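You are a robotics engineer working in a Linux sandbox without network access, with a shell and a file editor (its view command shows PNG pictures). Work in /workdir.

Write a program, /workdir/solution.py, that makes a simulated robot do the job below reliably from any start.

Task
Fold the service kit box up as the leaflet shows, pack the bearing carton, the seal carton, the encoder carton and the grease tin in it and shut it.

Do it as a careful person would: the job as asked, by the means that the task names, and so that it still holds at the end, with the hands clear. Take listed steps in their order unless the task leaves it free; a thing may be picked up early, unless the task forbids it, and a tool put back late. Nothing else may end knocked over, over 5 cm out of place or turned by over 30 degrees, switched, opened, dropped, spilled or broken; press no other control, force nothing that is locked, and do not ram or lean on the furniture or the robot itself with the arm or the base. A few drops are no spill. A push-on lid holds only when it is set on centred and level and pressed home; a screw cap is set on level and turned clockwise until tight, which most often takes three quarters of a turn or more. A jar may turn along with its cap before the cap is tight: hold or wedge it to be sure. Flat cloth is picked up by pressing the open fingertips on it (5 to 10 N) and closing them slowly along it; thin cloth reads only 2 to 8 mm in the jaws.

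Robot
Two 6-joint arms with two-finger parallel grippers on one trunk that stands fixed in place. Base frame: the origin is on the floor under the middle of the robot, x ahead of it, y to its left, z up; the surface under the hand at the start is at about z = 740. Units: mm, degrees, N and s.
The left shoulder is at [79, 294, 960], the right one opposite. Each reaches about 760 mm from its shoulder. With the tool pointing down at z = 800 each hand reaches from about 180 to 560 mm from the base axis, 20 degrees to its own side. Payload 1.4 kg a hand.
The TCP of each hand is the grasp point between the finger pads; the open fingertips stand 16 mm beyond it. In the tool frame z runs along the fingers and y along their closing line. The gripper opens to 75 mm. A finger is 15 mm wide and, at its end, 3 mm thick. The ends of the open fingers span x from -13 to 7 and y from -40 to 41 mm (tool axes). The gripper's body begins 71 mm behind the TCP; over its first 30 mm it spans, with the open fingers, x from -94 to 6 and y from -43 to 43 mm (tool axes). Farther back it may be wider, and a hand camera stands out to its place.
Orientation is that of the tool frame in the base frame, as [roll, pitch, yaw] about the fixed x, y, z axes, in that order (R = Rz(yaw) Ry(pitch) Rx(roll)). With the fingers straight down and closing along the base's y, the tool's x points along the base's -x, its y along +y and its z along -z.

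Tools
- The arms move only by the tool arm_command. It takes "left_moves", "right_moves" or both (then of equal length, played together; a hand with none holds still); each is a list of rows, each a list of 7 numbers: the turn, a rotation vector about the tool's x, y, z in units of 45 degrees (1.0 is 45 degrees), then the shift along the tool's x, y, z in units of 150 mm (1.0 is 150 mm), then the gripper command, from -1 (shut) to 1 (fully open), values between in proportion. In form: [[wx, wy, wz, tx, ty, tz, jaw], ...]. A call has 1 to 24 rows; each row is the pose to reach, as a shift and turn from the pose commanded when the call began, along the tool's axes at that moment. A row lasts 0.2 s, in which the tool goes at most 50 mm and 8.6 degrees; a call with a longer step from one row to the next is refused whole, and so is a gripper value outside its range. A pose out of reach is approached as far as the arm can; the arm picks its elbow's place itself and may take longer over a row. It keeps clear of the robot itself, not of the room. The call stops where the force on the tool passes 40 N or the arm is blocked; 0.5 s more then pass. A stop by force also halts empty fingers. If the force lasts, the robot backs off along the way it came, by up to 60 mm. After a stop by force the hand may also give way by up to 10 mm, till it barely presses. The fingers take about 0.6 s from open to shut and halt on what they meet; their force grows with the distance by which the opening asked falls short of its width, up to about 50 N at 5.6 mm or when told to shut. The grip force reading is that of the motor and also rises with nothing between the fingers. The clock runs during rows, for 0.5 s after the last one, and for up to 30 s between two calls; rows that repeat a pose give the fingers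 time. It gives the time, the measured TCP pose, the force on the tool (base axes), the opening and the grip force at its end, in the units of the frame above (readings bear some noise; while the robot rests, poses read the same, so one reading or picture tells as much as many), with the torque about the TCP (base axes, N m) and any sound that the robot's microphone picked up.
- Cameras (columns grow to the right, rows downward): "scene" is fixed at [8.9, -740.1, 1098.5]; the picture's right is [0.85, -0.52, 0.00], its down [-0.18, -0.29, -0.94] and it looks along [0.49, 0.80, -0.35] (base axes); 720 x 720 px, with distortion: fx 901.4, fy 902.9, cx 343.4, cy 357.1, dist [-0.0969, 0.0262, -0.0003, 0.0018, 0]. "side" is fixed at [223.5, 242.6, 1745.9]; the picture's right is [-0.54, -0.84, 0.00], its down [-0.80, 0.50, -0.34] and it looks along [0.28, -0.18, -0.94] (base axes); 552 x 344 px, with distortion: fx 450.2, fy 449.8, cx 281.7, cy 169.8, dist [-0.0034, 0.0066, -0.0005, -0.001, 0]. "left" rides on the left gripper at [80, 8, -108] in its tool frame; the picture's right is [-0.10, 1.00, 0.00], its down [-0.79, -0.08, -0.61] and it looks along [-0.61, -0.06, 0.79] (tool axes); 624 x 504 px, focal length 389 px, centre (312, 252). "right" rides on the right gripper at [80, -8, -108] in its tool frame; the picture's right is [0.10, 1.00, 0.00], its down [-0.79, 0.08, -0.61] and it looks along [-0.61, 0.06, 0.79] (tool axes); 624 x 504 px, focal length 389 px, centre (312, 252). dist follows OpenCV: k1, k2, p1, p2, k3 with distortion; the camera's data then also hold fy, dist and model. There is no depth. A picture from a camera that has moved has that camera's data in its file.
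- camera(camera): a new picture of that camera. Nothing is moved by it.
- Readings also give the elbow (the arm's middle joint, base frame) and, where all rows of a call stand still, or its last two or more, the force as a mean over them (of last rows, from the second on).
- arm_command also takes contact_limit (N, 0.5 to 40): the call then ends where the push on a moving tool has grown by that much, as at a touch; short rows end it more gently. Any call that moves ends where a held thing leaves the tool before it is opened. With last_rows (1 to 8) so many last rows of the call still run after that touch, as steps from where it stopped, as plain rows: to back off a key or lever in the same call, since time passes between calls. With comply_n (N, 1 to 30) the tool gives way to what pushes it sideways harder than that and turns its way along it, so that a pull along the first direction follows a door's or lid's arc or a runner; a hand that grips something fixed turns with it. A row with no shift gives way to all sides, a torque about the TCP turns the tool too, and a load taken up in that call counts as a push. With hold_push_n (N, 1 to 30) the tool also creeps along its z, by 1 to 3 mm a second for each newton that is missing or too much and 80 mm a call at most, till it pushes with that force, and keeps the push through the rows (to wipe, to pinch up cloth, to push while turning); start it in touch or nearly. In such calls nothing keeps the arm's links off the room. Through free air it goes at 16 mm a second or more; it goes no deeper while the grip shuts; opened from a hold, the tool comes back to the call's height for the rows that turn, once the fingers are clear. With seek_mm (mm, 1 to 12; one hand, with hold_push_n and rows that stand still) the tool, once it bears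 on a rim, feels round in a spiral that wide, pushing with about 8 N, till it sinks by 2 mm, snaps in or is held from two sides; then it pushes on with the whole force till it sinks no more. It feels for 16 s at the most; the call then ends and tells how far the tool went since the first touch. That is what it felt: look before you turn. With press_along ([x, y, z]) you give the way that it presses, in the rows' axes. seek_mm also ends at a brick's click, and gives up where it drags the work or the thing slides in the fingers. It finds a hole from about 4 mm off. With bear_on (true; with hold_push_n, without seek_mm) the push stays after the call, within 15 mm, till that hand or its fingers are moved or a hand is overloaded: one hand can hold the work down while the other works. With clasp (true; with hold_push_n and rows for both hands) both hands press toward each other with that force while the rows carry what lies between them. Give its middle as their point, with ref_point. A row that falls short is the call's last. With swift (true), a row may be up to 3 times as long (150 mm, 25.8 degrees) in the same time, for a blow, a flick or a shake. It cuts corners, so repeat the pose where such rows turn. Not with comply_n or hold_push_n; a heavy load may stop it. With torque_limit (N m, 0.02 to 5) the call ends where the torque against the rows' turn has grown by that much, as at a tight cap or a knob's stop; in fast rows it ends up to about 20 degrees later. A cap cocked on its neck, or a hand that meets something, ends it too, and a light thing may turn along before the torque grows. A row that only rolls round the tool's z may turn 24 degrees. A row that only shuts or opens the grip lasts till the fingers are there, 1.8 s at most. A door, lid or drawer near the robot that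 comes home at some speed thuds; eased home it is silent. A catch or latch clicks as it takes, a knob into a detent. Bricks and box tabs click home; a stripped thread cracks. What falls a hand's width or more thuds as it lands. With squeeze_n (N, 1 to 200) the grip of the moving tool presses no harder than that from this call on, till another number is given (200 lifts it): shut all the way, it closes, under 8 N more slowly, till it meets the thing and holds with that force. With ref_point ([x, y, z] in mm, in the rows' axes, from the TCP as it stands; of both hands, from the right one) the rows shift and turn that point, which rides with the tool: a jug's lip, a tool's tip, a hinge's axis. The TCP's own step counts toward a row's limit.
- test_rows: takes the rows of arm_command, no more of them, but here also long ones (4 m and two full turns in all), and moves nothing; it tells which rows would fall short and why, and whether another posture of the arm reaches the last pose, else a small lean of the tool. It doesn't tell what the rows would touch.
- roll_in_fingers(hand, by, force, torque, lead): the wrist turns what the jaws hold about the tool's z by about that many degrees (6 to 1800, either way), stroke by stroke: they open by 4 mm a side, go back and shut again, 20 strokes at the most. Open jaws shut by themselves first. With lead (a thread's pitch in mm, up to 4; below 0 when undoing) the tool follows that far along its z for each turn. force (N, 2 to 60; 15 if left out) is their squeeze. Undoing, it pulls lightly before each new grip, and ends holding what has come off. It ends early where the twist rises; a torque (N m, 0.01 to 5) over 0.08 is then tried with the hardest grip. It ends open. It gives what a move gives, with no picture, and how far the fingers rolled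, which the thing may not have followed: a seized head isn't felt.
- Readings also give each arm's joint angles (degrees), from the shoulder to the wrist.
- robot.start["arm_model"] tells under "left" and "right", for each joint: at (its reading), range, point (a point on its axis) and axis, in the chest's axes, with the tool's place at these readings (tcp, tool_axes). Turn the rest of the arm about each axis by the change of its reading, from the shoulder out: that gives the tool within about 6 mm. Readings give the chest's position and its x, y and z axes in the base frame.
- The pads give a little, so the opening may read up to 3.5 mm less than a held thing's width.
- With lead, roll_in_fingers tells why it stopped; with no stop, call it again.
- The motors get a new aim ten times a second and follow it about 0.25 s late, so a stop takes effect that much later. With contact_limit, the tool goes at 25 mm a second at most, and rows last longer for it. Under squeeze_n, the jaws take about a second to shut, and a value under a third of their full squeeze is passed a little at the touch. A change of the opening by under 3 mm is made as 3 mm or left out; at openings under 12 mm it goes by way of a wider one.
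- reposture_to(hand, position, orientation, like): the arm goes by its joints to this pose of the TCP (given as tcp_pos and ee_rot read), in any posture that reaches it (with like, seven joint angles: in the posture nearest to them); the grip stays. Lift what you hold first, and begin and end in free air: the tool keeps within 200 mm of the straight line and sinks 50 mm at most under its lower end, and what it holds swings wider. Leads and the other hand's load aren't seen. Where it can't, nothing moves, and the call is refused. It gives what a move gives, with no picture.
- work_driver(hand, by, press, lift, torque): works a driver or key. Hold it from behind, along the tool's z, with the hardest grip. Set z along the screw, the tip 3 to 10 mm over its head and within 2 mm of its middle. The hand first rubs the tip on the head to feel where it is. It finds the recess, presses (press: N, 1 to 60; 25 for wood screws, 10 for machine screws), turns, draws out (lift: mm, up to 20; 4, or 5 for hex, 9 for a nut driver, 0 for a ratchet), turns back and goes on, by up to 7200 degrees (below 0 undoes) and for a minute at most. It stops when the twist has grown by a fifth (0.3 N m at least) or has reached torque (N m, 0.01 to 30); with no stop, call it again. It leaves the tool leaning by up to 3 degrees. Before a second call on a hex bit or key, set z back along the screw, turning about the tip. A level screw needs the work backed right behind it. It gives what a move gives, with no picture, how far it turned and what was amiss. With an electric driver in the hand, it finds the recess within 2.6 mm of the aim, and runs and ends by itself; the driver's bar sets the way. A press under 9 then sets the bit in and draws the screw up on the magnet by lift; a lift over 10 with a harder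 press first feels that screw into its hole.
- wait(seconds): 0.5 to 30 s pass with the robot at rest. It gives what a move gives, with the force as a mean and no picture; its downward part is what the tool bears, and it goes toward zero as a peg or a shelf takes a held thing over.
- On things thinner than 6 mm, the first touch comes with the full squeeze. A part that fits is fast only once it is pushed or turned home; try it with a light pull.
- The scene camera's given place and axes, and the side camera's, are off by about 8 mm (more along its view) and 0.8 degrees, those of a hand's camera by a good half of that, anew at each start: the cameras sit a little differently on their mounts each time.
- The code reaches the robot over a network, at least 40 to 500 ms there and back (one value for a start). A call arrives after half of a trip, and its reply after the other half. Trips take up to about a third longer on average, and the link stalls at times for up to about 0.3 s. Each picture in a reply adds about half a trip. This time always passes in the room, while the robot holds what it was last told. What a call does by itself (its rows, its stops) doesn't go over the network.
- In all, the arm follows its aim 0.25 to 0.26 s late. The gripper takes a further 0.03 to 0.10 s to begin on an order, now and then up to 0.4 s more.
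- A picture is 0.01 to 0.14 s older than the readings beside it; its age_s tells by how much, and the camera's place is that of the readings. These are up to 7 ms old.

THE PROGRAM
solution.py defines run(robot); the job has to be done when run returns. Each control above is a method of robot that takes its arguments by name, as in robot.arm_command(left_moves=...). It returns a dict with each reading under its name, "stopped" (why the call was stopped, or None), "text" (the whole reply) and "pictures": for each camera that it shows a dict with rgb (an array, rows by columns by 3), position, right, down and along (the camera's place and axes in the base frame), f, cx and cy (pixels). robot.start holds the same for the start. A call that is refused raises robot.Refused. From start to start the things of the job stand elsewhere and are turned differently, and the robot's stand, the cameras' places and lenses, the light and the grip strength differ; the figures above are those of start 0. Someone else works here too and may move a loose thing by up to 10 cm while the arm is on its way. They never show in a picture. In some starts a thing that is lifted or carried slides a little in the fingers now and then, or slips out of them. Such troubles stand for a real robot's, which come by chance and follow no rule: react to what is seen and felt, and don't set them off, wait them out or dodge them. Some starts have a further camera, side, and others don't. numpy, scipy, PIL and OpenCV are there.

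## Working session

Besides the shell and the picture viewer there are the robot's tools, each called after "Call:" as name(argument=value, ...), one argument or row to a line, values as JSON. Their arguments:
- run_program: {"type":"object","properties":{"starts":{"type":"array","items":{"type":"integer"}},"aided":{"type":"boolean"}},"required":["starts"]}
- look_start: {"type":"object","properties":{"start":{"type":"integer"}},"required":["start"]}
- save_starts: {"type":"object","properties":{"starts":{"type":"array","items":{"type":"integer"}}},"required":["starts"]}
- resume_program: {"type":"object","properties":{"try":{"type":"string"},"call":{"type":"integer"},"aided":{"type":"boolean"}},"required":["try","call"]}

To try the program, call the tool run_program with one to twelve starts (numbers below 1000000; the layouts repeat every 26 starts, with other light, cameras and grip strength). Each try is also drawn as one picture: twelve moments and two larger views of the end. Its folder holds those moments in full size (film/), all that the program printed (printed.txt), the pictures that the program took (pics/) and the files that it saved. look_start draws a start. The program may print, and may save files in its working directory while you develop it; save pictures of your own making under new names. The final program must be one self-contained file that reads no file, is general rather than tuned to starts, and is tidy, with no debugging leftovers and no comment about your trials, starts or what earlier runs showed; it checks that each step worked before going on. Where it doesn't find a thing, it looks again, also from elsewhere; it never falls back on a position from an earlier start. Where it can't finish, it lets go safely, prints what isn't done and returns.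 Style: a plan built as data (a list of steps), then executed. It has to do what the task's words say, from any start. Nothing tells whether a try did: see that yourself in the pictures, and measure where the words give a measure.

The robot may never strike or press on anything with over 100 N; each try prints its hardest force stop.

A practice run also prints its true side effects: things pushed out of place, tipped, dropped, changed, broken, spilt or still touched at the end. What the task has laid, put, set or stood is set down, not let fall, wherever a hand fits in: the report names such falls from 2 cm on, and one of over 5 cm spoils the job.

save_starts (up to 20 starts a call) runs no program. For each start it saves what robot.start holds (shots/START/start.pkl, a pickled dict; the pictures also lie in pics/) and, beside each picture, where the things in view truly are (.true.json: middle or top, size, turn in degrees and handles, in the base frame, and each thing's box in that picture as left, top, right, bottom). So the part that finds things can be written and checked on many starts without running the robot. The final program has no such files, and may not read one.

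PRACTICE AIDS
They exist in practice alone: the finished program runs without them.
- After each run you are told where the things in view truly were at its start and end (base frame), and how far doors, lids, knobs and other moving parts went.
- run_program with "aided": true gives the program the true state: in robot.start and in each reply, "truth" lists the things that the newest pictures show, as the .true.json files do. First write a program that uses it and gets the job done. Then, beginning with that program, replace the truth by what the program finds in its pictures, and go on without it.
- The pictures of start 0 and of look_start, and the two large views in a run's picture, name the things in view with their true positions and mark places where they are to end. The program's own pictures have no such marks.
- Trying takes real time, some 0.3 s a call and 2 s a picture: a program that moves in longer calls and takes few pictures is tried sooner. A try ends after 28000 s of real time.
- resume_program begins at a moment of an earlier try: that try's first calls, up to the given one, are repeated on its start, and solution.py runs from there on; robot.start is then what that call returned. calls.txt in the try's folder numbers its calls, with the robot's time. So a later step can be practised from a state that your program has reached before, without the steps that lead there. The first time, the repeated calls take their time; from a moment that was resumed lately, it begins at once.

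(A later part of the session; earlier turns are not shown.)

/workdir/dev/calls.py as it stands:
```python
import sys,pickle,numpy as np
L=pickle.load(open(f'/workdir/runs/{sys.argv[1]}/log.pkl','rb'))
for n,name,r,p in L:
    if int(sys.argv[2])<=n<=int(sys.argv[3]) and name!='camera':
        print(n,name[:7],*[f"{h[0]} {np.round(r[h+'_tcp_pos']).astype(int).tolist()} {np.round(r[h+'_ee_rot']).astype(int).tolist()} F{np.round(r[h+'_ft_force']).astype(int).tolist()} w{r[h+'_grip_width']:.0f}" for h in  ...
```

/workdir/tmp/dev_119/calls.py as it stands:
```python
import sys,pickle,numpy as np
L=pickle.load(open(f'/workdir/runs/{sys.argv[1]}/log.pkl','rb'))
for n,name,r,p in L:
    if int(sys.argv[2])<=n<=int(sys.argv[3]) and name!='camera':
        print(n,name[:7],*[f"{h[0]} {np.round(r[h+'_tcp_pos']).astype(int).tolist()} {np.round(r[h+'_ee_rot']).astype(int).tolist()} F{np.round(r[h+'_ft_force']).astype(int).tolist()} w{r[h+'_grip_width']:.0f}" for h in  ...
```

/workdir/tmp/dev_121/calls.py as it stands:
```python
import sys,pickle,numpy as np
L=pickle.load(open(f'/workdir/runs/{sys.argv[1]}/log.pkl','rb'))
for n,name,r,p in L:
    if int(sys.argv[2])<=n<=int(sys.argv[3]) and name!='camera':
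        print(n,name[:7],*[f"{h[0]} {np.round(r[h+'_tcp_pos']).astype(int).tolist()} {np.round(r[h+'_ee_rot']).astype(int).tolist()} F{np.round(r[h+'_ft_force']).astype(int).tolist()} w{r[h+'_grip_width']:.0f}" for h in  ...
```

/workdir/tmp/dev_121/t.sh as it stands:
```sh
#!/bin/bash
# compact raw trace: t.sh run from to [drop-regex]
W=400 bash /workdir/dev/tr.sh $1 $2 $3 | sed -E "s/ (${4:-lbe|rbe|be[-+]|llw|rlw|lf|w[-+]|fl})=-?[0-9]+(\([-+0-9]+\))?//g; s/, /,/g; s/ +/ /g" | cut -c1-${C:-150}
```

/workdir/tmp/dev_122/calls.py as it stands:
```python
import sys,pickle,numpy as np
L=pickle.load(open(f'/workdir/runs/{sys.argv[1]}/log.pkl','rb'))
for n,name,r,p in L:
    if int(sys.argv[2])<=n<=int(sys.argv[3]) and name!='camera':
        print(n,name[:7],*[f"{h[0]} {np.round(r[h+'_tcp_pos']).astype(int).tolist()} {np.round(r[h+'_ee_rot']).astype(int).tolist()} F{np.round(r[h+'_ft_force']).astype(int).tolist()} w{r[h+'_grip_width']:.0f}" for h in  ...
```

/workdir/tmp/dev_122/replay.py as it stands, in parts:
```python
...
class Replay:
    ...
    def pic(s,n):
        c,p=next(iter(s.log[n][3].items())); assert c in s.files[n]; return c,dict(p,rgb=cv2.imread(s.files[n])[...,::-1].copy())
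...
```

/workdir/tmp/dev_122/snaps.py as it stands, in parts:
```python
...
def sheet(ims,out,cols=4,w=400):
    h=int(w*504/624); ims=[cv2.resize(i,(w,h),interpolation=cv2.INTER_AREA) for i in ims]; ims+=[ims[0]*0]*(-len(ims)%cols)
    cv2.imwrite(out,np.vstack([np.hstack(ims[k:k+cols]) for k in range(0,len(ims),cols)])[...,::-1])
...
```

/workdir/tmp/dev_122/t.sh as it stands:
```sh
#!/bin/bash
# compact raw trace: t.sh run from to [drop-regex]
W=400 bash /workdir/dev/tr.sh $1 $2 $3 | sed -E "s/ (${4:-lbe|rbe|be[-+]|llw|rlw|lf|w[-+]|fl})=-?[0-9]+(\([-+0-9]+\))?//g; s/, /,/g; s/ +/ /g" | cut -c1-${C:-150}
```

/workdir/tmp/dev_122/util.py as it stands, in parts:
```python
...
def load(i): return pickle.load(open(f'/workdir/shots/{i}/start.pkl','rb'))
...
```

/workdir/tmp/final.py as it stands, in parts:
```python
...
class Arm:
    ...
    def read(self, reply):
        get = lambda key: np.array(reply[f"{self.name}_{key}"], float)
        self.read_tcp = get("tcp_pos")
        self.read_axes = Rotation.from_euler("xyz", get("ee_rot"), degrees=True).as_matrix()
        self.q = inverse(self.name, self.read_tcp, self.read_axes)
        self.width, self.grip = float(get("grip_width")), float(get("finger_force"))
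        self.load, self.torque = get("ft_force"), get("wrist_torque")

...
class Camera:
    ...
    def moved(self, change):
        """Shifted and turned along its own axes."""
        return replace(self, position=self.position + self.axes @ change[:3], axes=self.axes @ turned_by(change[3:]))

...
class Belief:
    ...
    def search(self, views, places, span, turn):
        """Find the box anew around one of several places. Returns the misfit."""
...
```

```bash
cd /workdir; for s in 55 60; do echo "=== $s"; grep -n "survey" runs/123_start$s/trace.txt | cut -c1-330; awk '/== raise/{f=1} f' runs/123_start$s/trace.txt | grep -v slope | cut -c1-170 | head -48; done
```

```text
=== 55
1:16 survey box 394,-124,-21 d(-2,2,-0.5)  edge 198.0 [(321, 0), (173, 0), (109, 31), (495, 0), (59, 60), (121, 0), (0, 48), (67, 0), (195, 2), (168, 0), (140, 0), (122, 0)] [('l', [753.0, 20.0]), ('e', [-1.0, 5.0]), ('g', [-6.0, 3.0]), ('s', [-1.0, 3.0]), ('b', [-3.0, 2.0])] {'left': [-0.4, 0.1, -0.1, -3.7, -1.2, 5.5, -13.9, -3
770 == raise back [('left', (0, -1, 25), 0.8), ('right', (-48, -1, 30), 3.2)]
772 look r  [[0, 1, -1]] [(143, 0)] box 485,41,1 d(-1,-2,-0.1) s-=89 s+=89 fe-=90 fe+=90 be-=87(+3) be+=87 fr=90 to=83 in=96 ba=19 w-=87 w+=93 fl=65  t=1338/2347/0.4
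781 look l  [[1, 0, 0]] [(0, 20), (379, 1), (390, 2)] box 485,41,1 d(-2,-2,0.1) s-=90 s+=89 fe-=90 fe+=90 be-=87(+3) be+=87 fr=90 to=83 in=96 ba=18 w-=87 w+=93 fl=65  t=1
793 look lr ba,li [[-2, 0, 0], [0, 0, 0]] [(0, 17), (142, 0), (382, 2)] box 485,40,1 d(-2,-2,-0.3) s-=90 s+=89 fe-=90 fe+=90 be-=89 be+=87 fr=90 to=83 in=96 ba=33 li=-0(+
793 UNSURE
797 look ssl ba,li [[1, 0, 0]] [(374, 2), (421, 0), (157, 16)] box 484,39,1 d(-3,-3,-0.2) s-=90 s+=89 fe-=90 fe+=90 be-=89 be+=87 fr=90 to=83 in=96 ba=33 li=-0(+3) w-=87 
797 CHECKPOINT 797
803 == pack bearing carton [('right', [180, 15, np.float64(44.0)], 0.0), ('right', [270, 15], 1.5)]
806 look r  [[0, 0, 0]] [(0, 0)] box 484,39,1 d(-3,-3,-0.2) s-=90 s+=89 fe-=90 fe+=90 be-=89 be+=88 fr=90 to=83 in=96 ba=33 li=-0(+3) w-=87 w+=93 fl=65  t=1390/2422/0.5
806 TROUBLE pack bearing carton Trouble('it is not where it was')
816 look ssr  [[-2, -1, 0]] [(396, 0), (345, 0), (129, 1)] box 486,40,1 d(-1,-2,-0.0) s-=90 s+=89 fe-=90 fe+=90 be-=89 be+=88 fr=90 to=83 in=96 ba=33 li=-0 w-=87 w+=93 fl
822 == pack bearing carton [('right', [180, 15, np.float64(44.0)], 0.0), ('right', [270, 15], 1.5)]
824 look r  [[0, 0, 0]] [(0, 0)] box 486,40,1 d(-1,-2,-0.0) s-=90 s+=89 fe-=90 fe+=90 be-=89 be+=88 fr=90 to=83 in=96 ba=33 li=-0 w-=87 w+=93 fl=65  t=1415/2458/0.4
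824 TROUBLE pack bearing carton Trouble('it is not where it was')
834 look ssr  [[0, 0, 0]] [(399, 0), (343, 0), (125, 1)] box 486,40,1 d(-1,-2,0.0) s-=90 s+=89 fe-=90 fe+=90 be-=89 be+=88 fr=90 to=83 in=96 ba=33 li=-0 w-=87 w+=93 fl=65
840 == pack bearing carton [('right', [180, 15, np.float64(44.0)], 0.0), ('right', [270, 15], 2.0)]
842 look r  [[0, 0, 0]] [(0, 0)] box 486,40,1 d(-1,-2,0.0) s-=90 s+=89 fe-=90 fe+=90 be-=89 be+=88 fr=90 to=83 in=96 ba=33 li=-0 w-=87 w+=93 fl=65  t=1439/2491/0.2
842 TROUBLE pack bearing carton Trouble('it is not where it was')
852 look ssr  [[0, 0, 0]] [(406, 0), (347, 0), (127, 1)] box 485,40,1 d(-2,-2,0.0) s-=90 s+=89 fe-=90 fe+=90 be-=89 be+=88 fr=90 to=83 in=96 ba=33 li=-0 w-=87 w+=93 fl=65
858 == pack bearing carton [('right', [180, 15, np.float64(44.0)], 0.0), ('right', [270, 15], 2.7)]
860 look r  [[0, 0, 0]] [(0, 0)] box 485,40,1 d(-2,-2,0.0) s-=90 s+=89 fe-=90 fe+=90 be-=89 be+=88 fr=90 to=83 in=96 ba=33 li=-0 w-=87 w+=93 fl=65  t=1463/2526/0.3
860 TROUBLE pack bearing carton Trouble('it is not where it was')
870 look ssr  [[0, 0, 0]] [(393, 0), (345, 0), (123, 2)] box 485,40,1 d(-2,-2,0.0) s-=90 s+=89 fe-=90 fe+=90 be-=89 be+=88 fr=90 to=83 in=96 ba=33 li=-0 w-=87 w+=93 fl=65
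876 == pack bearing carton [('right', [180, 15, np.float64(44.0)], 0.0), ('right', [270, 15], 3.4)]
878 look r  [[0, 0, 0]] [(0, 0)] box 485,40,1 d(-2,-2,0.0) s-=90 s+=89 fe-=90 fe+=90 be-=89 be+=88 fr=90 to=83 in=96 ba=33 li=-0 w-=87 w+=93 fl=65  t=1487/2552/0.2
878 TROUBLE pack bearing carton Trouble('it is not where it was')
888 look ssr  [[0, 0, 0]] [(400, 1), (342, 0), (129, 1)] box 485,40,1 d(-2,-2,0.0) s-=90 s+=89 fe-=90 fe+=90 be-=89 be+=88 fr=90 to=83 in=96 ba=33 li=-0 w-=87 w+=93 fl=65
894 == pack bearing carton [('right', [180, 30, np.float64(44.0)], 0.0), ('right', [270, 30], 2.6)]
896 look r  [[0, 0, 0]] [(0, 0)] box 485,40,1 d(-2,-2,0.0) s-=90 s+=89 fe-=90 fe+=90 be-=89 be+=88 fr=90 to=83 in=96 ba=33 li=-0 w-=87 w+=93 fl=65  t=1510/2581/0.4
896 TROUBLE pack bearing carton Trouble('it is not where it was')
906 look ssr  [[0, 0, 0]] [(399, 2), (348, 0), (129, 2)] box 485,40,1 d(-2,-2,0.0) s-=90 s+=89 fe-=90 fe+=90 be-=89 be+=88 fr=90 to=83 in=96 ba=33 li=-0 w-=87 w+=93 fl=65
906 LEFT ['pack bearing carton', 'pack seal carton', 'pack encoder carton', 'pack grease tin', 'shut lid']
=== 60
1:16 survey box 383,-78,13 d(-6,3,-0.0)  edge 244.0 [(239, 0), (106, 0), (48, 1), (419, 0), (87, 3), (111, 0), (5, 0), (48, 0), (78, 27), (186, 2), (119, 0), (113, 0)] [('l', [805.0, 38.0]), ('e', [-10.0, 5.0]), ('g', [-13.0, 4.0]), ('s', [-5.0, 3.0]), ('b', [-9.0, 3.0])] {'left': [0.7, -0.8, 1.8, 0.6, 0.8, -2.0, 3.0, 4.2, 0.0, 
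843 == raise back [('left', (0, -1, 10), 0.4), ('right', (-48, -1, 30), 3.0)]
845 look r  [[1, 0, 0]] [(168, 2)] box 459,-41,1 d(-8,-1,0.1) s-=90 s+=89 fe-=90 fe+=90 be-=89 be+=82 fr=90 to=85(-4) in=94(+4) ba=15(+3) li=8(-3) w-=93 w+=95 fl=57(+3)  
854 look l  [[2, -1, 0]] [(0, 52), (213, 0), (421, 3)] box 459,-40,1 d(-8,0,0.5) s-=90 s+=89 fe-=90 fe+=90 be-=89 be+=82 fr=90 to=85(-4) in=94(+4) ba=15(+3) li=8(-4) w-=9
867 look lr ba,li [[0, 3, -1], [-1, 3, 0]] [(17, 5), (151, 0), (276, 0)] box 460,-43,2 d(-8,-1,0.6) s-=90 s+=89 fe-=90 fe+=90 be-=89(-3) be+=82 fr=90 to=85(-4) in=94(+4) 
867 CHECKPOINT 867
873 == pack bearing carton [('right', [270, 0, np.float64(44.0)], 0.0), ('right', [270, 0], 1.4)]
875 look r  [[-1, 1, 0]] [(88, 0)] box 461,-44,2 d(-7,-2,0.6) s-=90 s+=89 fe-=90 fe+=90 be-=89(-3) be+=84 fr=90 to=85(-4) in=94(+4) ba=32(+4) li=9(-4) w-=93 w+=95 fl=57  
880   gripped 43.7 44.0 [ 459. -326.  748.] [-2.9  0.1 -0.7]
883 look r  [[2, -1, -1]] [(108, 0)] box 459,-43,2 d(-9,-1,0.6) s-=90 s+=89 fe-=90 fe+=90 be-=89 be+=84 fr=90 to=85(-4) in=94(+4) ba=33 li=9(-3) w-=93 w+=95 fl=57  t=1906
887   set 43.7 [-4. -1.  3.] [-3.1 -2.8  5.3]
890 look r  [[0, 0, 0]] [(99, 0)] box 459,-43,2 d(-9,-1,0.6) s-=90 s+=89 fe-=90 fe+=90 be-=89 be+=84 fr=90 to=85(-4) in=94(+4) ba=33 li=9(-3) w-=93 w+=95 fl=57  t=1916/29
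890   at [-45. -32.   8.]
890 CHECKPOINT 890
896 == pack seal carton [('right', [180, 15, np.float64(46.0)], 0.0), ('right', [270, 15], 1.2)]
898 look r  [[0, 0, 0]] [(0, 0)] box 459,-43,2 d(-9,-1,0.6) s-=90 s+=89 fe-=90 fe+=90 be-=89 be+=84 fr=90 to=85(-4) in=94(+4) ba=32(+3) li=9(-3) w-=93 w+=95 fl=57  t=1930
904   gripped 44.9 50.0 [ 375. -418.  751.] [0.4 0.8 1.6]
907 look r  [[-1, 0, -1]] [(54, 0)] box 459,-43,2 d(-9,-1,0.6) s-=90 s+=89 fe-=90 fe+=90 be-=89 be+=84 fr=90 to=85(-4) in=94(+4) ba=33 li=9(-3) w-=93 w+=95 fl=57  t=1948/
912   set 44.9 [-4. -2.  6.] [-3.5 -1.8  4.2]
915 look r  [[-1, 0, 0]] [(95, 1)] box 460,-43,2 d(-8,-1,0.5) s-=90 s+=89 fe-=90 fe+=90 be-=89 be+=84 fr=90 to=85(-4) in=94(+4) ba=33 li=9(-3) w-=93 w+=95 fl=57  t=1960/2
915   at [ 35. -26.   8.]
915 CHECKPOINT 915
921 == pack encoder carton [('left', [180, 15, np.float64(46.0)], 0.0), ('left', [90, 15], 1.6)]
924 look l  [[0, 0, 0]] [(0, 0)] box 460,-43,2 d(-8,-1,0.5) s-=90 s+=89 fe-=90 fe+=90 be-=89 be+=84 fr=90 to=85(-4) in=94(+4) ba=32(+3) li=9(-3) w-=93 w+=95 fl=57  t=1977
924 TROUBLE pack encoder carton Trouble('it has moved')
934 look ssr  [[1, 1, 1]] [(384, 1), (511, 0), (232, 0)] box 460,-43,2 d(-8,-1,0.7) s-=90 s+=89 fe-=90 fe+=90 be-=89 be+=84 fr=90 to=85(-4) in=94(+4) ba=32(+3) li=9(-4) w
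940 == pack encoder carton [('left', [180, 15, np.float64(46.0)], 0.0), ('left', [90, 15], 1.6)]
943 look l  [[0, 0, 0]] [(0, 0)] box 460,-43,2 d(-8,-1,0.7) s-=90 s+=89 fe-=90 fe+=90 be-=89 be+=84 fr=90 to=85(-4) in=94(+4) ba=32(+3) li=9(-4) w-=93 w+=95 fl=57  t=2009
949   gripped 45.5 46.0 [482. 357. 750.] [-4.7 -0.8  1.3]
952 look l  [[-1, -2, 0]] [(80, 0)] box 460,-42,2 d(-8,0,0.6) s-=90 s+=89 fe-=90 fe+=90 be-=89 be+=84 fr=90 to=85(-4) in=94(+4) ba=32(+3) li=9(-4) w-=93 w+=95 fl=57  t=20
956   set 45.5 [-4.  3.  7.] [-6.8  4.6  5.3]
959 look l  [[0, 0, 0]] [(116, 0)] box 459,-42,1 d(-9,0,0.5) s-=90 s+=89 fe-=90 fe+=90 be-=89 be+=84 fr=90 to=85(-4) in=94(+4) ba=32 li=9(-4) w-=93 w+=95 fl=57  t=2038/30
959   at [-42.  32.  10.]
959 CHECKPOINT 959
965 TROUBLE pack grease tin Trouble('it is out of reach')
975 look ssr  [[0, 1, 0]] [(387, 1), (508, 0), (243, 0)] box 459,-43,2 d(-9,-1,0.7) s-=90 s+=89 fe-=90 fe+=90 be-=89 be+=84 fr=90 to=85(-4) in=94(+4) ba=33 li=9(-3) w-=93
981 TROUBLE pack grease tin Trouble('it is out of reach')
991 look ssr  [[0, 0, 0]] [(391, 1), (512, 0), (246, 1)] box 460,-43,2 d(-8,-1,0.7) s-=90 s+=89 fe-=90 fe+=90 be-=89 be+=84 fr=90 to=85(-4) in=94(+4) ba=32 li=9(-3) w-=93
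997 TROUBLE pack grease tin Trouble('it is out of reach')
1007 look ssr  [[0, 0, 0]] [(392, 1), (512, 0), (242, 0)] box 460,-43,2 d(-8,-1,0.7) s-=90 s+=89 fe-=90 fe+=90 be-=89 be+=84(-3) fr=90 to=85(-4) in=94(+4) ba=32 li=9(-3) 
1013 TROUBLE pack grease tin Trouble('it is out of reach')
1023 look ssr  [[0, 1, 0]] [(388, 1), (508, 0), (268, 1)] box 459,-44,2 d(-9,-2,0.7) s-=90 s+=89 fe-=90 fe+=90 be-=89 be+=84(-3) fr=90 to=85(-4) in=94(+4) ba=32 li=9(-3) 
1029 TROUBLE pack grease tin Trouble('it is out of reach')
1039 look ssr  [[0, 0, 0]] [(391, 1), (506, 0), (287, 1)] box 460,-43,2 d(-8,-1,0.7) s-=90 s+=89 fe-=90 fe+=90 be-=89 be+=84(-3) fr=90 to=85(-4) in=94(+4) ba=32 li=9(-3) 
1045 TROUBLE pack grease tin Trouble('it is out of reach')
1055 look ssr  [[0, 0, 0]] [(387, 1), (506, 0), (277, 1)] box 459,-43,2 d(-9,-1,0.7) s-=90 s+=89 fe-=90 fe+=90 be-=89 be+=84(-3) fr=90 to=85(-4) in=94(+4) ba=32 li=9(-3) 
1055 LEFT ['pack grease tin', 'shut lid']
```

```bash
cd /workdir; cat > tmp/t14.py <<'EOF'
"""When the loose things truly moved."""
import sys,pickle,numpy as np,re
for run in sys.argv[1:]:
    log=pickle.load(open(f'/workdir/runs/{run}/log.pkl','rb')); L=[l for l in open(f'/workdir/runs/{run}/trace.txt') if re.search(r'^\d+ (==|slide|awkward|rake|TROUBLE)',l)]
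    last={}; print('=====',run)
    for n,kind,r,_ in log:
        for t in r.get('truth') or []:
            if 'box' in t['name']: continue
            c=np.array(t['centre'])
            if t['name'] in last and np.linalg.norm(c-last[t['name']][1])>12:
                ctx=[l for l in L if int(l.split()[0])<n][-1]
                print(' ',t['name'][:4],last[t['name']][0],'->',n,last[t['name']][1].round(),c.round(),'|',re.sub(r'np.float64','',ctx.strip())[:90])
                last[t['name']]=n,c
            elif t['name'] not in last: last[t['name']]=n,c
            else: last[t['name']]=n,last[t['name']][1]
EOF
python3 tmp/t14.py 123_start60 123_start69 123_start77 123_start67 | cut -c1-190 | awk '{k=$1} {c[k]++} 1' | head -90
```

```text
===== 123_start60
  enco 238 -> 239 [424. 321. 749.] [492. 357. 749.] | 232 slide left side- (0, 1, 15) 0.2
  grea 238 -> 239 [627. 139. 749.] [654. 111. 749.] | 232 slide left side- (0, 1, 15) 0.2
  grea 239 -> 240 [654. 111. 749.] [670.  39. 749.] | 232 slide left side- (0, 1, 15) 0.2
  bear 880 -> 881 [ 468. -325.  748.] [ 465. -325.  828.] | 873 == pack bearing carton [('right', [270, 0, (44.0)], 0.0), ('right', [270, 0], 1.4)]
  bear 881 -> 882 [ 465. -325.  828.] [428. -73. 838.] | 873 == pack bearing carton [('right', [270, 0, (44.0)], 0.0), ('right', [270, 0], 1.4)]
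  bear 883 -> 884 [428. -73. 838.] [427. -74. 814.] | 873 == pack bearing carton [('right', [270, 0, (44.0)], 0.0), ('right', [270, 0], 1.4)]
  bear 884 -> 885 [427. -74. 814.] [428. -73. 781.] | 873 == pack bearing carton [('right', [270, 0, (44.0)], 0.0), ('right', [270, 0], 1.4)]
  bear 886 -> 887 [428. -73. 781.] [424. -75. 752.] | 873 == pack bearing carton [('right', [270, 0, (44.0)], 0.0), ('right', [270, 0], 1.4)]
  seal 904 -> 905 [ 383. -419.  748.] [ 382. -419.  828.] | 896 == pack seal carton [('right', [180, 15, (46.0)], 0.0), ('right', [270, 15], 1.2)]
  seal 905 -> 906 [ 382. -419.  828.] [509. -67. 838.] | 896 == pack seal carton [('right', [180, 15, (46.0)], 0.0), ('right', [270, 15], 1.2)]
  seal 907 -> 908 [509. -67. 838.] [510. -67. 815.] | 896 == pack seal carton [('right', [180, 15, (46.0)], 0.0), ('right', [270, 15], 1.2)]
  seal 908 -> 909 [510. -67. 815.] [509. -67. 782.] | 896 == pack seal carton [('right', [180, 15, (46.0)], 0.0), ('right', [270, 15], 1.2)]
  seal 911 -> 912 [509. -67. 782.] [504. -68. 751.] | 896 == pack seal carton [('right', [180, 15, (46.0)], 0.0), ('right', [270, 15], 1.2)]
  enco 949 -> 950 [492. 357. 749.] [488. 356. 827.] | 940 == pack encoder carton [('left', [180, 15, (46.0)], 0.0), ('left', [90, 15], 1.6)]
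  enco 950 -> 951 [488. 356. 827.] [425. -13. 837.] | 940 == pack encoder carton [('left', [180, 15, (46.0)], 0.0), ('left', [90, 15], 1.6)]
  enco 952 -> 953 [425. -13. 837.] [427. -13. 815.] | 940 == pack encoder carton [('left', [180, 15, (46.0)], 0.0), ('left', [90, 15], 1.6)]
  enco 953 -> 954 [427. -13. 815.] [428. -12. 781.] | 940 == pack encoder carton [('left', [180, 15, (46.0)], 0.0), ('left', [90, 15], 1.6)]
  enco 955 -> 956 [428. -12. 781.] [425.  -9. 753.] | 940 == pack encoder carton [('left', [180, 15, (46.0)], 0.0), ('left', [90, 15], 1.6)]
===== 123_start69
  bear 852 -> 853 [ 302. -438.  748.] [ 302. -439.  829.] | 845 == pack bearing carton [('right', [180, 0, (44.0)], 0.0), ('right', [270, 0], 1.3)]
  bear 853 -> 854 [ 302. -439.  829.] [ 440. -157.  834.] | 845 == pack bearing carton [('right', [180, 0, (44.0)], 0.0), ('right', [270, 0], 1.3)]
  bear 855 -> 856 [ 440. -157.  834.] [ 438. -156.  812.] | 845 == pack bearing carton [('right', [180, 0, (44.0)], 0.0), ('right', [270, 0], 1.3)]
  bear 856 -> 857 [ 438. -156.  812.] [ 437. -157.  779.] | 845 == pack bearing carton [('right', [180, 0, (44.0)], 0.0), ('right', [270, 0], 1.3)]
  bear 858 -> 859 [ 437. -157.  779.] [ 434. -156.  752.] | 845 == pack bearing carton [('right', [180, 0, (44.0)], 0.0), ('right', [270, 0], 1.3)]
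  seal 876 -> 877 [ 438. -441.  748.] [ 437. -440.  828.] | 868 == pack seal carton [('right', [90, 15, (50.0)], 0.0), ('right', [270, 15], 1.7)]
  seal 877 -> 878 [ 437. -440.  828.] [ 516. -134.  837.] | 868 == pack seal carton [('right', [90, 15, (50.0)], 0.0), ('right', [270, 15], 1.7)]
  seal 879 -> 880 [ 516. -134.  837.] [ 517. -133.  815.] | 868 == pack seal carton [('right', [90, 15, (50.0)], 0.0), ('right', [270, 15], 1.7)]
  seal 880 -> 881 [ 517. -133.  815.] [ 516. -133.  778.] | 868 == pack seal carton [('right', [90, 15, (50.0)], 0.0), ('right', [270, 15], 1.7)]
  seal 882 -> 883 [ 516. -133.  778.] [ 511. -135.  751.] | 868 == pack seal carton [('right', [90, 15, (50.0)], 0.0), ('right', [270, 15], 1.7)]
  enco 901 -> 902 [551. 367. 749.] [547. 367. 825.] | 892 == pack encoder carton [('left', [180, 15, (46.0)], 0.0), ('left', [90, 15], 3.4)]
  enco 902 -> 903 [547. 367. 825.] [404. -70. 914.] | 892 == pack encoder carton [('left', [180, 15, (46.0)], 0.0), ('left', [90, 15], 3.4)]
  enco 903 -> 904 [404. -70. 914.] [423. -91. 837.] | 892 == pack encoder carton [('left', [180, 15, (46.0)], 0.0), ('left', [90, 15], 3.4)]
  enco 905 -> 906 [423. -91. 837.] [424. -92. 811.] | 892 == pack encoder carton [('left', [180, 15, (46.0)], 0.0), ('left', [90, 15], 3.4)]
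  enco 906 -> 907 [424. -92. 811.] [426. -95. 783.] | 892 == pack encoder carton [('left', [180, 15, (46.0)], 0.0), ('left', [90, 15], 3.4)]
  enco 908 -> 909 [426. -95. 783.] [424. -93. 753.] | 892 == pack encoder carton [('left', [180, 15, (46.0)], 0.0), ('left', [90, 15], 3.4)]
  grea 927 -> 928 [265. 311. 749.] [266. 308. 815.] | 918 == pack grease tin [('right', [255, 40, (46.0)], 0.0), ('right', [270, 30], 2.5)]
  grea 930 -> 931 [266. 308. 815.] [265. 292. 749.] | 928 TROUBLE pack grease tin Trouble('the right arm has no clear way back')
===== 123_start77
  grea 606 -> 607 [466. 455. 749.] [652. 536. 763.] | 595 == pinch wing+ [('left', [(250, -1, 0), 52], 2.3)]
  grea 607 -> 608 [652. 536. 763.] [1025.  658.   23.] | 595 == pinch wing+ [('left', [(250, -1, 0), 52], 2.3)]
  grea 608 -> 609 [1025.  658.   23.] [989. 667.  10.] | 595 == pinch wing+ [('left', [(250, -1, 0), 52], 2.3)]
  bear 894 -> 895 [ 384. -449.  748.] [ 380. -448.  828.] | 886 == pack bearing carton [('right', [180, 30, (44.0)], 0.0), ('right', [270, 30], 1.8)]
  bear 895 -> 896 [ 380. -448.  828.] [499.   1. 835.] | 886 == pack bearing carton [('right', [180, 30, (44.0)], 0.0), ('right', [270, 30], 1.8)]
  bear 897 -> 898 [499.   1. 835.] [495.  -1. 806.] | 886 == pack bearing carton [('right', [180, 30, (44.0)], 0.0), ('right', [270, 30], 1.8)]
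  bear 898 -> 899 [495.  -1. 806.] [497.   0. 781.] | 886 == pack bearing carton [('right', [180, 30, (44.0)], 0.0), ('right', [270, 30], 1.8)]
  bear 901 -> 902 [497.   0. 781.] [496.  -1. 752.] | 886 == pack bearing carton [('right', [180, 30, (44.0)], 0.0), ('right', [270, 30], 1.8)]
  bear 925 -> 926 [496.  -1. 752.] [436.  12. 752.] | 917 slide left side- (0, 1, 15) 0.1
  seal 940 -> 941 [ 611. -319.  748.] [ 609. -318.  825.] | 932 == pack seal carton [('right', [90, 30, (50.0)], 0.0), ('right', [270, 30], 1.7)]
  seal 941 -> 942 [ 609. -318.  825.] [516.  20. 835.] | 932 == pack seal carton [('right', [90, 30, (50.0)], 0.0), ('right', [270, 30], 1.7)]
  seal 943 -> 944 [516.  20. 835.] [514.  19. 813.] | 932 == pack seal carton [('right', [90, 30, (50.0)], 0.0), ('right', [270, 30], 1.7)]
  seal 944 -> 945 [514.  19. 813.] [515.  20. 780.] | 932 == pack seal carton [('right', [90, 30, (50.0)], 0.0), ('right', [270, 30], 1.7)]
  seal 946 -> 947 [515.  20. 780.] [512.  18. 751.] | 932 == pack seal carton [('right', [90, 30, (50.0)], 0.0), ('right', [270, 30], 1.7)]
  bear 968 -> 969 [436.  12. 752.] [428.   2. 751.] | 962 == pack encoder carton [('left', [180, 30, (46.0)], 0.0), ('left', [90, 15], 1.6)]
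  seal 968 -> 969 [512.  18. 751.] [507.   5. 751.] | 962 == pack encoder carton [('left', [180, 30, (46.0)], 0.0), ('left', [90, 15], 1.6)]
  enco 972 -> 973 [603. 352. 749.] [601. 351. 820.] | 962 == pack encoder carton [('left', [180, 30, (46.0)], 0.0), ('left', [90, 15], 1.6)]
  enco 973 -> 974 [601. 351. 820.] [433.  82. 842.] | 962 == pack encoder carton [('left', [180, 30, (46.0)], 0.0), ('left', [90, 15], 1.6)]
  enco 975 -> 976 [433.  82. 842.] [431.  68. 826.] | 962 == pack encoder carton [('left', [180, 30, (46.0)], 0.0), ('left', [90, 15], 1.6)]
  enco 976 -> 977 [431.  68. 826.] [431.  68. 791.] | 962 == pack encoder carton [('left', [180, 30, (46.0)], 0.0), ('left', [90, 15], 1.6)]
  enco 978 -> 979 [431.  68. 791.] [428.  69. 760.] | 962 == pack encoder carton [('left', [180, 30, (46.0)], 0.0), ('left', [90, 15], 1.6)]
  seal 1036 -> 1037 [507.   5. 751.] [498.  21. 751.] | 1028 slide right side- (0, -1, 15) 0.1
  enco 1036 -> 1037 [428.  69. 760.] [404.  73. 752.] | 1028 slide right side- (0, -1, 15) 0.1
  bear 1054 -> 1055 [428.   2. 751.] [416.  -2. 751.] | 1044 slide right side- (0, -1, 15) 0.1
  bear 1066 -> 1067 [416.  -2. 751.] [370.  -3. 752.] | 1059 slide left side- (0, 1, 15) 0.1
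  seal 1066 -> 1067 [498.  21. 751.] [446.  22. 751.] | 1059 slide left side- (0, 1, 15) 0.1
  enco 1066 -> 1067 [404.  73. 752.] [351.  72. 753.] | 1059 slide left side- (0, 1, 15) 0.1
  bear 1082 -> 1083 [370.  -3. 752.] [411.   0. 752.] | 1073 slide right side- (0, -1, 15) 0.1
  seal 1082 -> 1083 [446.  22. 751.] [487.  26. 751.] | 1073 slide right side- (0, -1, 15) 0.1
  enco 1082 -> 1083 [351.  72. 753.] [391.  75. 753.] | 1073 slide right side- (0, -1, 15) 0.1
  bear 1150 -> 1151 [411.   0. 752.] [371.   1. 752.] | 1143 slide left side+ (35, -1, 15) 0.3
  seal 1150 -> 1151 [487.  26. 751.] [447.  27. 751.] | 1143 slide left side+ (35, -1, 15) 0.3
  enco 1150 -> 1151 [391.  75. 753.] [351.  76. 752.] | 1143 slide left side+ (35, -1, 15) 0.3
  bear 1166 -> 1167 [371.   1. 752.] [409. -39. 752.] | 1158 slide right side- (0, -1, 30) 0.4
  seal 1166 -> 1167 [447.  27. 751.] [485. -12. 751.] | 1158 slide right side- (0, -1, 30) 0.4
  enco 1166 -> 1167 [351.  76. 752.] [389.  36. 753.] | 1158 slide right side- (0, -1, 30) 0.4
  bear 1178 -> 1179 [409. -39. 752.] [366.  -1. 752.] | 1172 slide right side- (0, -1, 15) 0.2
  seal 1178 -> 1179 [485. -12. 751.] [443.  23. 751.] | 1172 slide right side- (0, -1, 15) 0.2
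  enco 1178 -> 1179 [389.  36. 753.] [348.  73. 753.] | 1172 slide right side- (0, -1, 15) 0.2
  bear 1191 -> 1192 [366.  -1. 752.] [409.   1. 752.] | 1184 slide right side- (0, -1, 15) 0.1
  seal 1191 -> 1192 [443.  23. 751.] [485.  27. 751.] | 1184 slide right side- (0, -1, 15) 0.1
  enco 1191 -> 1192 [348.  73. 753.] [389.  75. 753.] | 1184 slide right side- (0, -1, 15) 0.1
===== 123_start67
  bear 126 -> 127 [ 551. -224.  748.] [ 565. -254.  748.] | 118 slide left flap (0, -1, 15) 2.6
  bear 138 -> 139 [ 565. -254.  748.] [ 597. -287.  748.] | 132 slide left flap (0, -1, -25) 2.9
  enco 501 -> 502 [402. 362. 749.] [392. 403. 749.] | 494 slide right side- (0, -1, 15) 0.1
  enco 516 -> 517 [392. 403. 749.] [ 62. 604.  39.] | 508 slide left side- (0, 1, 15) 0.1
  enco 517 -> 518 [ 62. 604.  39.] [ 27. 593.   9.] | 508 slide left side- (0, 1, 15) 0.1
  bear 975 -> 976 [ 597. -287.  748.] [ 599. -288.  823.] | 966 == pack bearing carton [('right', [270, 30, (44.0)], 0.0), ('right', [270, 30], 2.5)]
  bear 976 -> 977 [ 599. -288.  823.] [514. -39. 837.] | 966 == pack bearing carton [('right', [270, 30, (44.0)], 0.0), ('right', [270, 30], 2.5)]
  bear 978 -> 979 [514. -39. 837.] [508. -42. 808.] | 966 == pack bearing carton [('right', [270, 30, (44.0)], 0.0), ('right', [270, 30], 2.5)]
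```

```bash
cd /workdir; C=200 bash dev/t.sh 123_start77 590 612; python3 dev/calls.py 123_start77 603 609 left; echo; C=200 bash dev/t.sh 123_start67 490 520;  echo; C=200 bash dev/t.sh 123_start69 912 960; python3 dev/calls.py 123_start69 926 934 right
```

```text
595 look lss [[0,2,0]] [(41,0),(355,4),(241,7)] box 531,158,45 d(-15,-0,0.6) s-=90 s+=89 fe-=90 fe+=90 fr=90 to=79 in=100 
595 == pinch wing+ [('left',[(250,-1,0),52],2.3)]
597 look l [[-1,0,0]] [(116,1)] box 530,157,44 d(-16,-1,0.2) s-=90 s+=89 fe-=90 fe+=90 fr=90 to=79 in=100 
604 touch out (58,13) in (-3,11) ph1 w61 S0 [3,4,15] 60mm 10° | [1,0,0] ls=90 lfe=90 iw=100 rs=89 wt=79 fw=90 rfe=90 @546,158,44
606 roll out (56,9) in (34,9) ph2 w22 S0 [2,0,25] 86mm 13° | [0,0,0] ls=90 lfe=90 iw=100 rs=89 wt=79 fw=90 rfe=90 @546,158,44
607 roll out (17,-4) in (17,-4) ph42 w0 S14 [6,4,9] 87mm 17° | [1,0,0] ls=90 lfe=90 iw=100 rs=89 wt=79 fw=90 rfe=90 @546,155,46
608 ! heard: thud,thud
610 look l w+ [[10,-2,-1]] [(152,1),(381,3)] box 530,154,46 d(-16,-0,0.2) s-=90 s+=89 fe-=90 fe+=90 fr=90 to=79 in=100 
612 == pinch wing+ [('left',[(250,-1,0),52],1.9)]
603 arm_com l [455, 418, 771] [180, 1, 131] F[-3, -1, 17] w75 
604 arm_com l [459, 418, 769] [177, 1, 131] F[3, 4, 15] w61 
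605 arm_com l [466, 428, 768] [178, 0, 131] F[-1, 0, 25] w40 
606 arm_com l [470, 433, 766] [176, 0, 131] F[2, 0, 25] w22 
607 arm_com l [449, 392, 756] [136, 5, 130] F[6, 4, 9] w0 
608 arm_com l [484, 428, 820] [179, 1, 131] F[4, 0, -2] w75 

491 look l be-,s- [[-1,-1,0]] [(104,2),(285,2)] box 432,-81,-14 d(-7,-3,0.6) s-=84(-9) s+=81 fe-=89(+6) fe+=88(+4) to=-0(+15) in=17(-17) 
492 CHECKPOINT 492
494 awkward twist back ear+ 20.0 to [430. 80.] -15.0
494 slide right side- (0,-1,15) 0.1
497 look r [[2,0,0]] [(118,8)] box 430,-81,-14 d(-9,-3,0.8) s-=84(-9) s+=81 fe-=89(+6) fe+=88(+4) to=-0(+15) in=17(-17) 
508 look rss [[-6,4,0]] [(95,9),(283,9),(232,8)] box 434,76,-15 d(-5,-6,1.3) s-=84(-8) s+=81 fe-=89(+6) fe+=88(+4) to=-0(+14) in=17(-17) 
508 awkward twist back ear+ 6.9 to [430. 80.] 15.0
508 slide left side- (0,1,15) 0.1
511 look l [[4,-2,1]] [(26,0)] box 432,77,-15 d(-7,-5,0.9) s-=84(-8) s+=81 fe-=89(+6) fe+=88(+5) to=-0(+15) in=17(-17) 
517 ! heard: thud

912 look l [[0,-1,0]] [(85,0)] box 468,-117,14 d(-3,0,0.1) s-=89 s+=89 fe-=90 fe+=90 fr=90 to=78(+3) in=101(-3) ba=32(-4) li=-0(+6) 
912 at [-38. 33. 10.]
912 CHECKPOINT 912
918 == pack grease tin [('right',[255,40,(46.0)],0.0),('right',[270,30],2.5)]
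921 look r [[0,0,0]] [(0,0)] box 468,-117,14 d(-3,0,0.1) s-=89 s+=89 fe-=90 fe+=90 fr=90 to=78(+3) in=101(-3) ba=32(-4) li=-0(+6) 
927 gripped 44.8 46.0 [262. 312. 752.] [-0.1 -0.6 0.7]
928 TROUBLE pack grease tin Trouble('the right arm has no clear way back')
930 ! stopped in row 1 (right hand): the force on the tool changed by as much as was asked; the commanded pose now lies on the row's line,as far along as t
930 ! let up right [ -2. 3. -73.] [-0. 2. 0.]
939 look ssr [[0,-1,1]] [(293,16),(306,0),(94,11)] box 469,-117,14 d(-2,0,-0.0) s-=89 s+=89 fe-=90 fe+=90 fr=90 to=78(+3) in=101(-3) ba=32(-4) li=-0(+4) 
949 look l [[1,0,0]] [(10,15),(293,16),(282,0)] box 469,-117,14 d(-2,0,-0.1) s-=89 s+=89 fe-=90 fe+=90 fr=90 to=78(+3) in=101(-3) ba=32(-4) li=-0(+4) 
951 look r [[0,0,0]] [(96,12)] box 469,-116,14 d(-2,1,-0.0) s-=89 s+=89 fe-=90 fe+=90 fr=90 to=78(+3) in=101(-3) ba=32(-4) li=-0(+4) 
926 arm_com r [266, 303, 767] [-180, 39, -105] F[-5, -13, 1] w75 
927 arm_com r [266, 303, 764] [-180, 39, -105] F[0, -1, 1] w45 
928 arm_com r [268, 298, 831] [-180, 37, -105] F[4, 10, -2] w45 
929 arm_com r [267, 300, 835] [-180, 38, -105] F[2, 3, -1] w45 
930 arm_com r [268, 298, 831] [180, 38, -105] F[0, 2, 0] w45 stopped in row 1 (right hand): the force on the tool changed by as muc
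931 arm_com r [262, 273, 908] [-180, 37, -105] F[-6, -11, -2] w75 
932 arm_com r [262, 274, 910] [-180, 38, -105] F[-1, -2, -1] w75 
933 arm_com r [338, -325, 1015] [180, 4, 174] F[3, 0, 3] w75 
934 arm_com r [338, -325, 1015] [180, 4, 175] F[1, -1, 2] w75 
```

```bash
cd /workdir; cat > tmp/t15.py <<'EOF'
exec(open('/workdir/dev/replay.py').read())
ims=[]
for a in sys.argv[1:]:
    run,k,cam=a.split('@'); R=Replay(run); k=int(k)
    n=min((m for m in R.files if cam in R.log[m][3]),key=lambda m:abs(m-k)); ims.append(cv2.resize(R.pic(n)[1]['rgb'],(624,504))); print(a,n)
sheet(ims,'/workdir/tmp/o.png',3,520)
EOF
python3 tmp/t15.py 123_start77@597@left 123_start77@594@side 123_start67@508@side 123_start55@806@right 123_start69@949@left 123_start69@938@side; grep -n "survey" runs/123_start{77,67}/trace.txt | cut -c1-360;  C=200 bash dev/t.sh 123_start77 570 596 | cut -c1-120
```

```text
123_start77@597@left 597
123_start77@594@side 595
123_start67@508@side 508
123_start55@806@right 806
123_start69@949@left 947
123_start69@938@side 938
runs/123_start77/trace.txt:1:16 survey box 439,-31,-0 d(-18,-3,-0.1)  edge 282.0 [(268, 1), (77, 0), (64, 51), (503, 0), (104, 7), (107, 2), (65, 0), (24, 1), (204, 0), (113, 1), (115, 0), (157, 0)] [('l', [775.0, -36.0]), ('e', [-22.0, -1.0]), ('g', [-23.0, -4.0]), ('s', [-15.0, -3.0]), ('b', [-15.0, -4.0])] {'left': [0.1, -0.8, 1.8, 2.2, -0.2, -2.7, 2.0, 0
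runs/123_start67/trace.txt:1:16 survey box 491,41,-1 d(-7,-2,-0.2)  edge 342.0 [(286, 0), (55, 0), (139, 7), (420, 1), (171, 0), (125, 1), (54, 20), (0, 11), (107, 0), (129, 2), (142, 1), (181, 0)] [('l', [880.0, 114.0]), ('e', [-9.0, -1.0]), ('g', [-12.0, -0.0]), ('s', [-7.0, -2.0]), ('b', [-8.0, -4.0])] {'left': [-0.0, -0.4, 0.6, 1.0, 0.2, 1.3, 1.9, -0.6, 
570 w0 s13 p0 out (6,14) in (-3,14) ph0 w9 S31 [2,-4,3] 23mm 5° | [0,2,17] ls=88 lfe=90 iw=111 rs=88 wt=69 fw=90 rfe=90 
571 w0 s13 p12 out (5,11) in (-4,11) ph1 w9 S32 [3,-4,14] 32mm 3° | [0,2,18] ls=88 lfe=90 iw=111 rs=88 wt=69 fw=90 rfe=9
572 w0 s13 p22 out (5,9) in (-4,9) ph1 w9 S32 [5,-1,21] 55mm 6° | [0,2,17] ls=88 lfe=90 iw=111 rs=88 wt=69 fw=90 rfe=90 
573 w0 s13 p33 out (7,3) in (-2,3) ph1 w9 S32 [0,-4,29] 78mm 9° | [0,1,16] ls=88 lfe=90 iw=111 rs=88 wt=69 fw=90 rfe=90 
574 w15 s13 p30 out (6,8) in (-8,7) ph0 w14 S0 [-1,-4,28] 75mm 7° | [2,2,15] ls=89 lfe=90 iw=102 rs=89 wt=77 fw=90 rfe=9
575 ! heard: click,click
575 w24 s13 p26 out (11,10) in (-12,10) ph0 w23 S0 [0,-4,26] 66mm 5° | [0,1,15] ls=89 lfe=90 iw=99 rs=89 wt=80 fw=90 rfe
579 look rs [[-1,7,0]] [(183,4),(187,0)] box 354,42,2 d(-19,-1,0.5) s-=89 s+=89 fe-=90 fe+=90 fr=90 to=79 in=100 
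579 CHECKPOINT 579
581 awkward pinch wing+ 4.1 to [530. 160.] 45.0
581 slide left side- (0,1,15) 0.1
584 look l [[0,-1,0]] [(46,0)] box 354,42,1 d(-19,-1,0.4) s-=89 s+=89 fe-=90 fe+=90 fr=90 to=79 in=100 
595 look lss [[0,2,0]] [(41,0),(355,4),(241,7)] box 531,158,45 d(-15,-0,0.6) s-=90 s+=89 fe-=90 fe+=90 fr=90 to=79 in=10
595 == pinch wing+ [('left',[(250,-1,0),52],2.3)]
```

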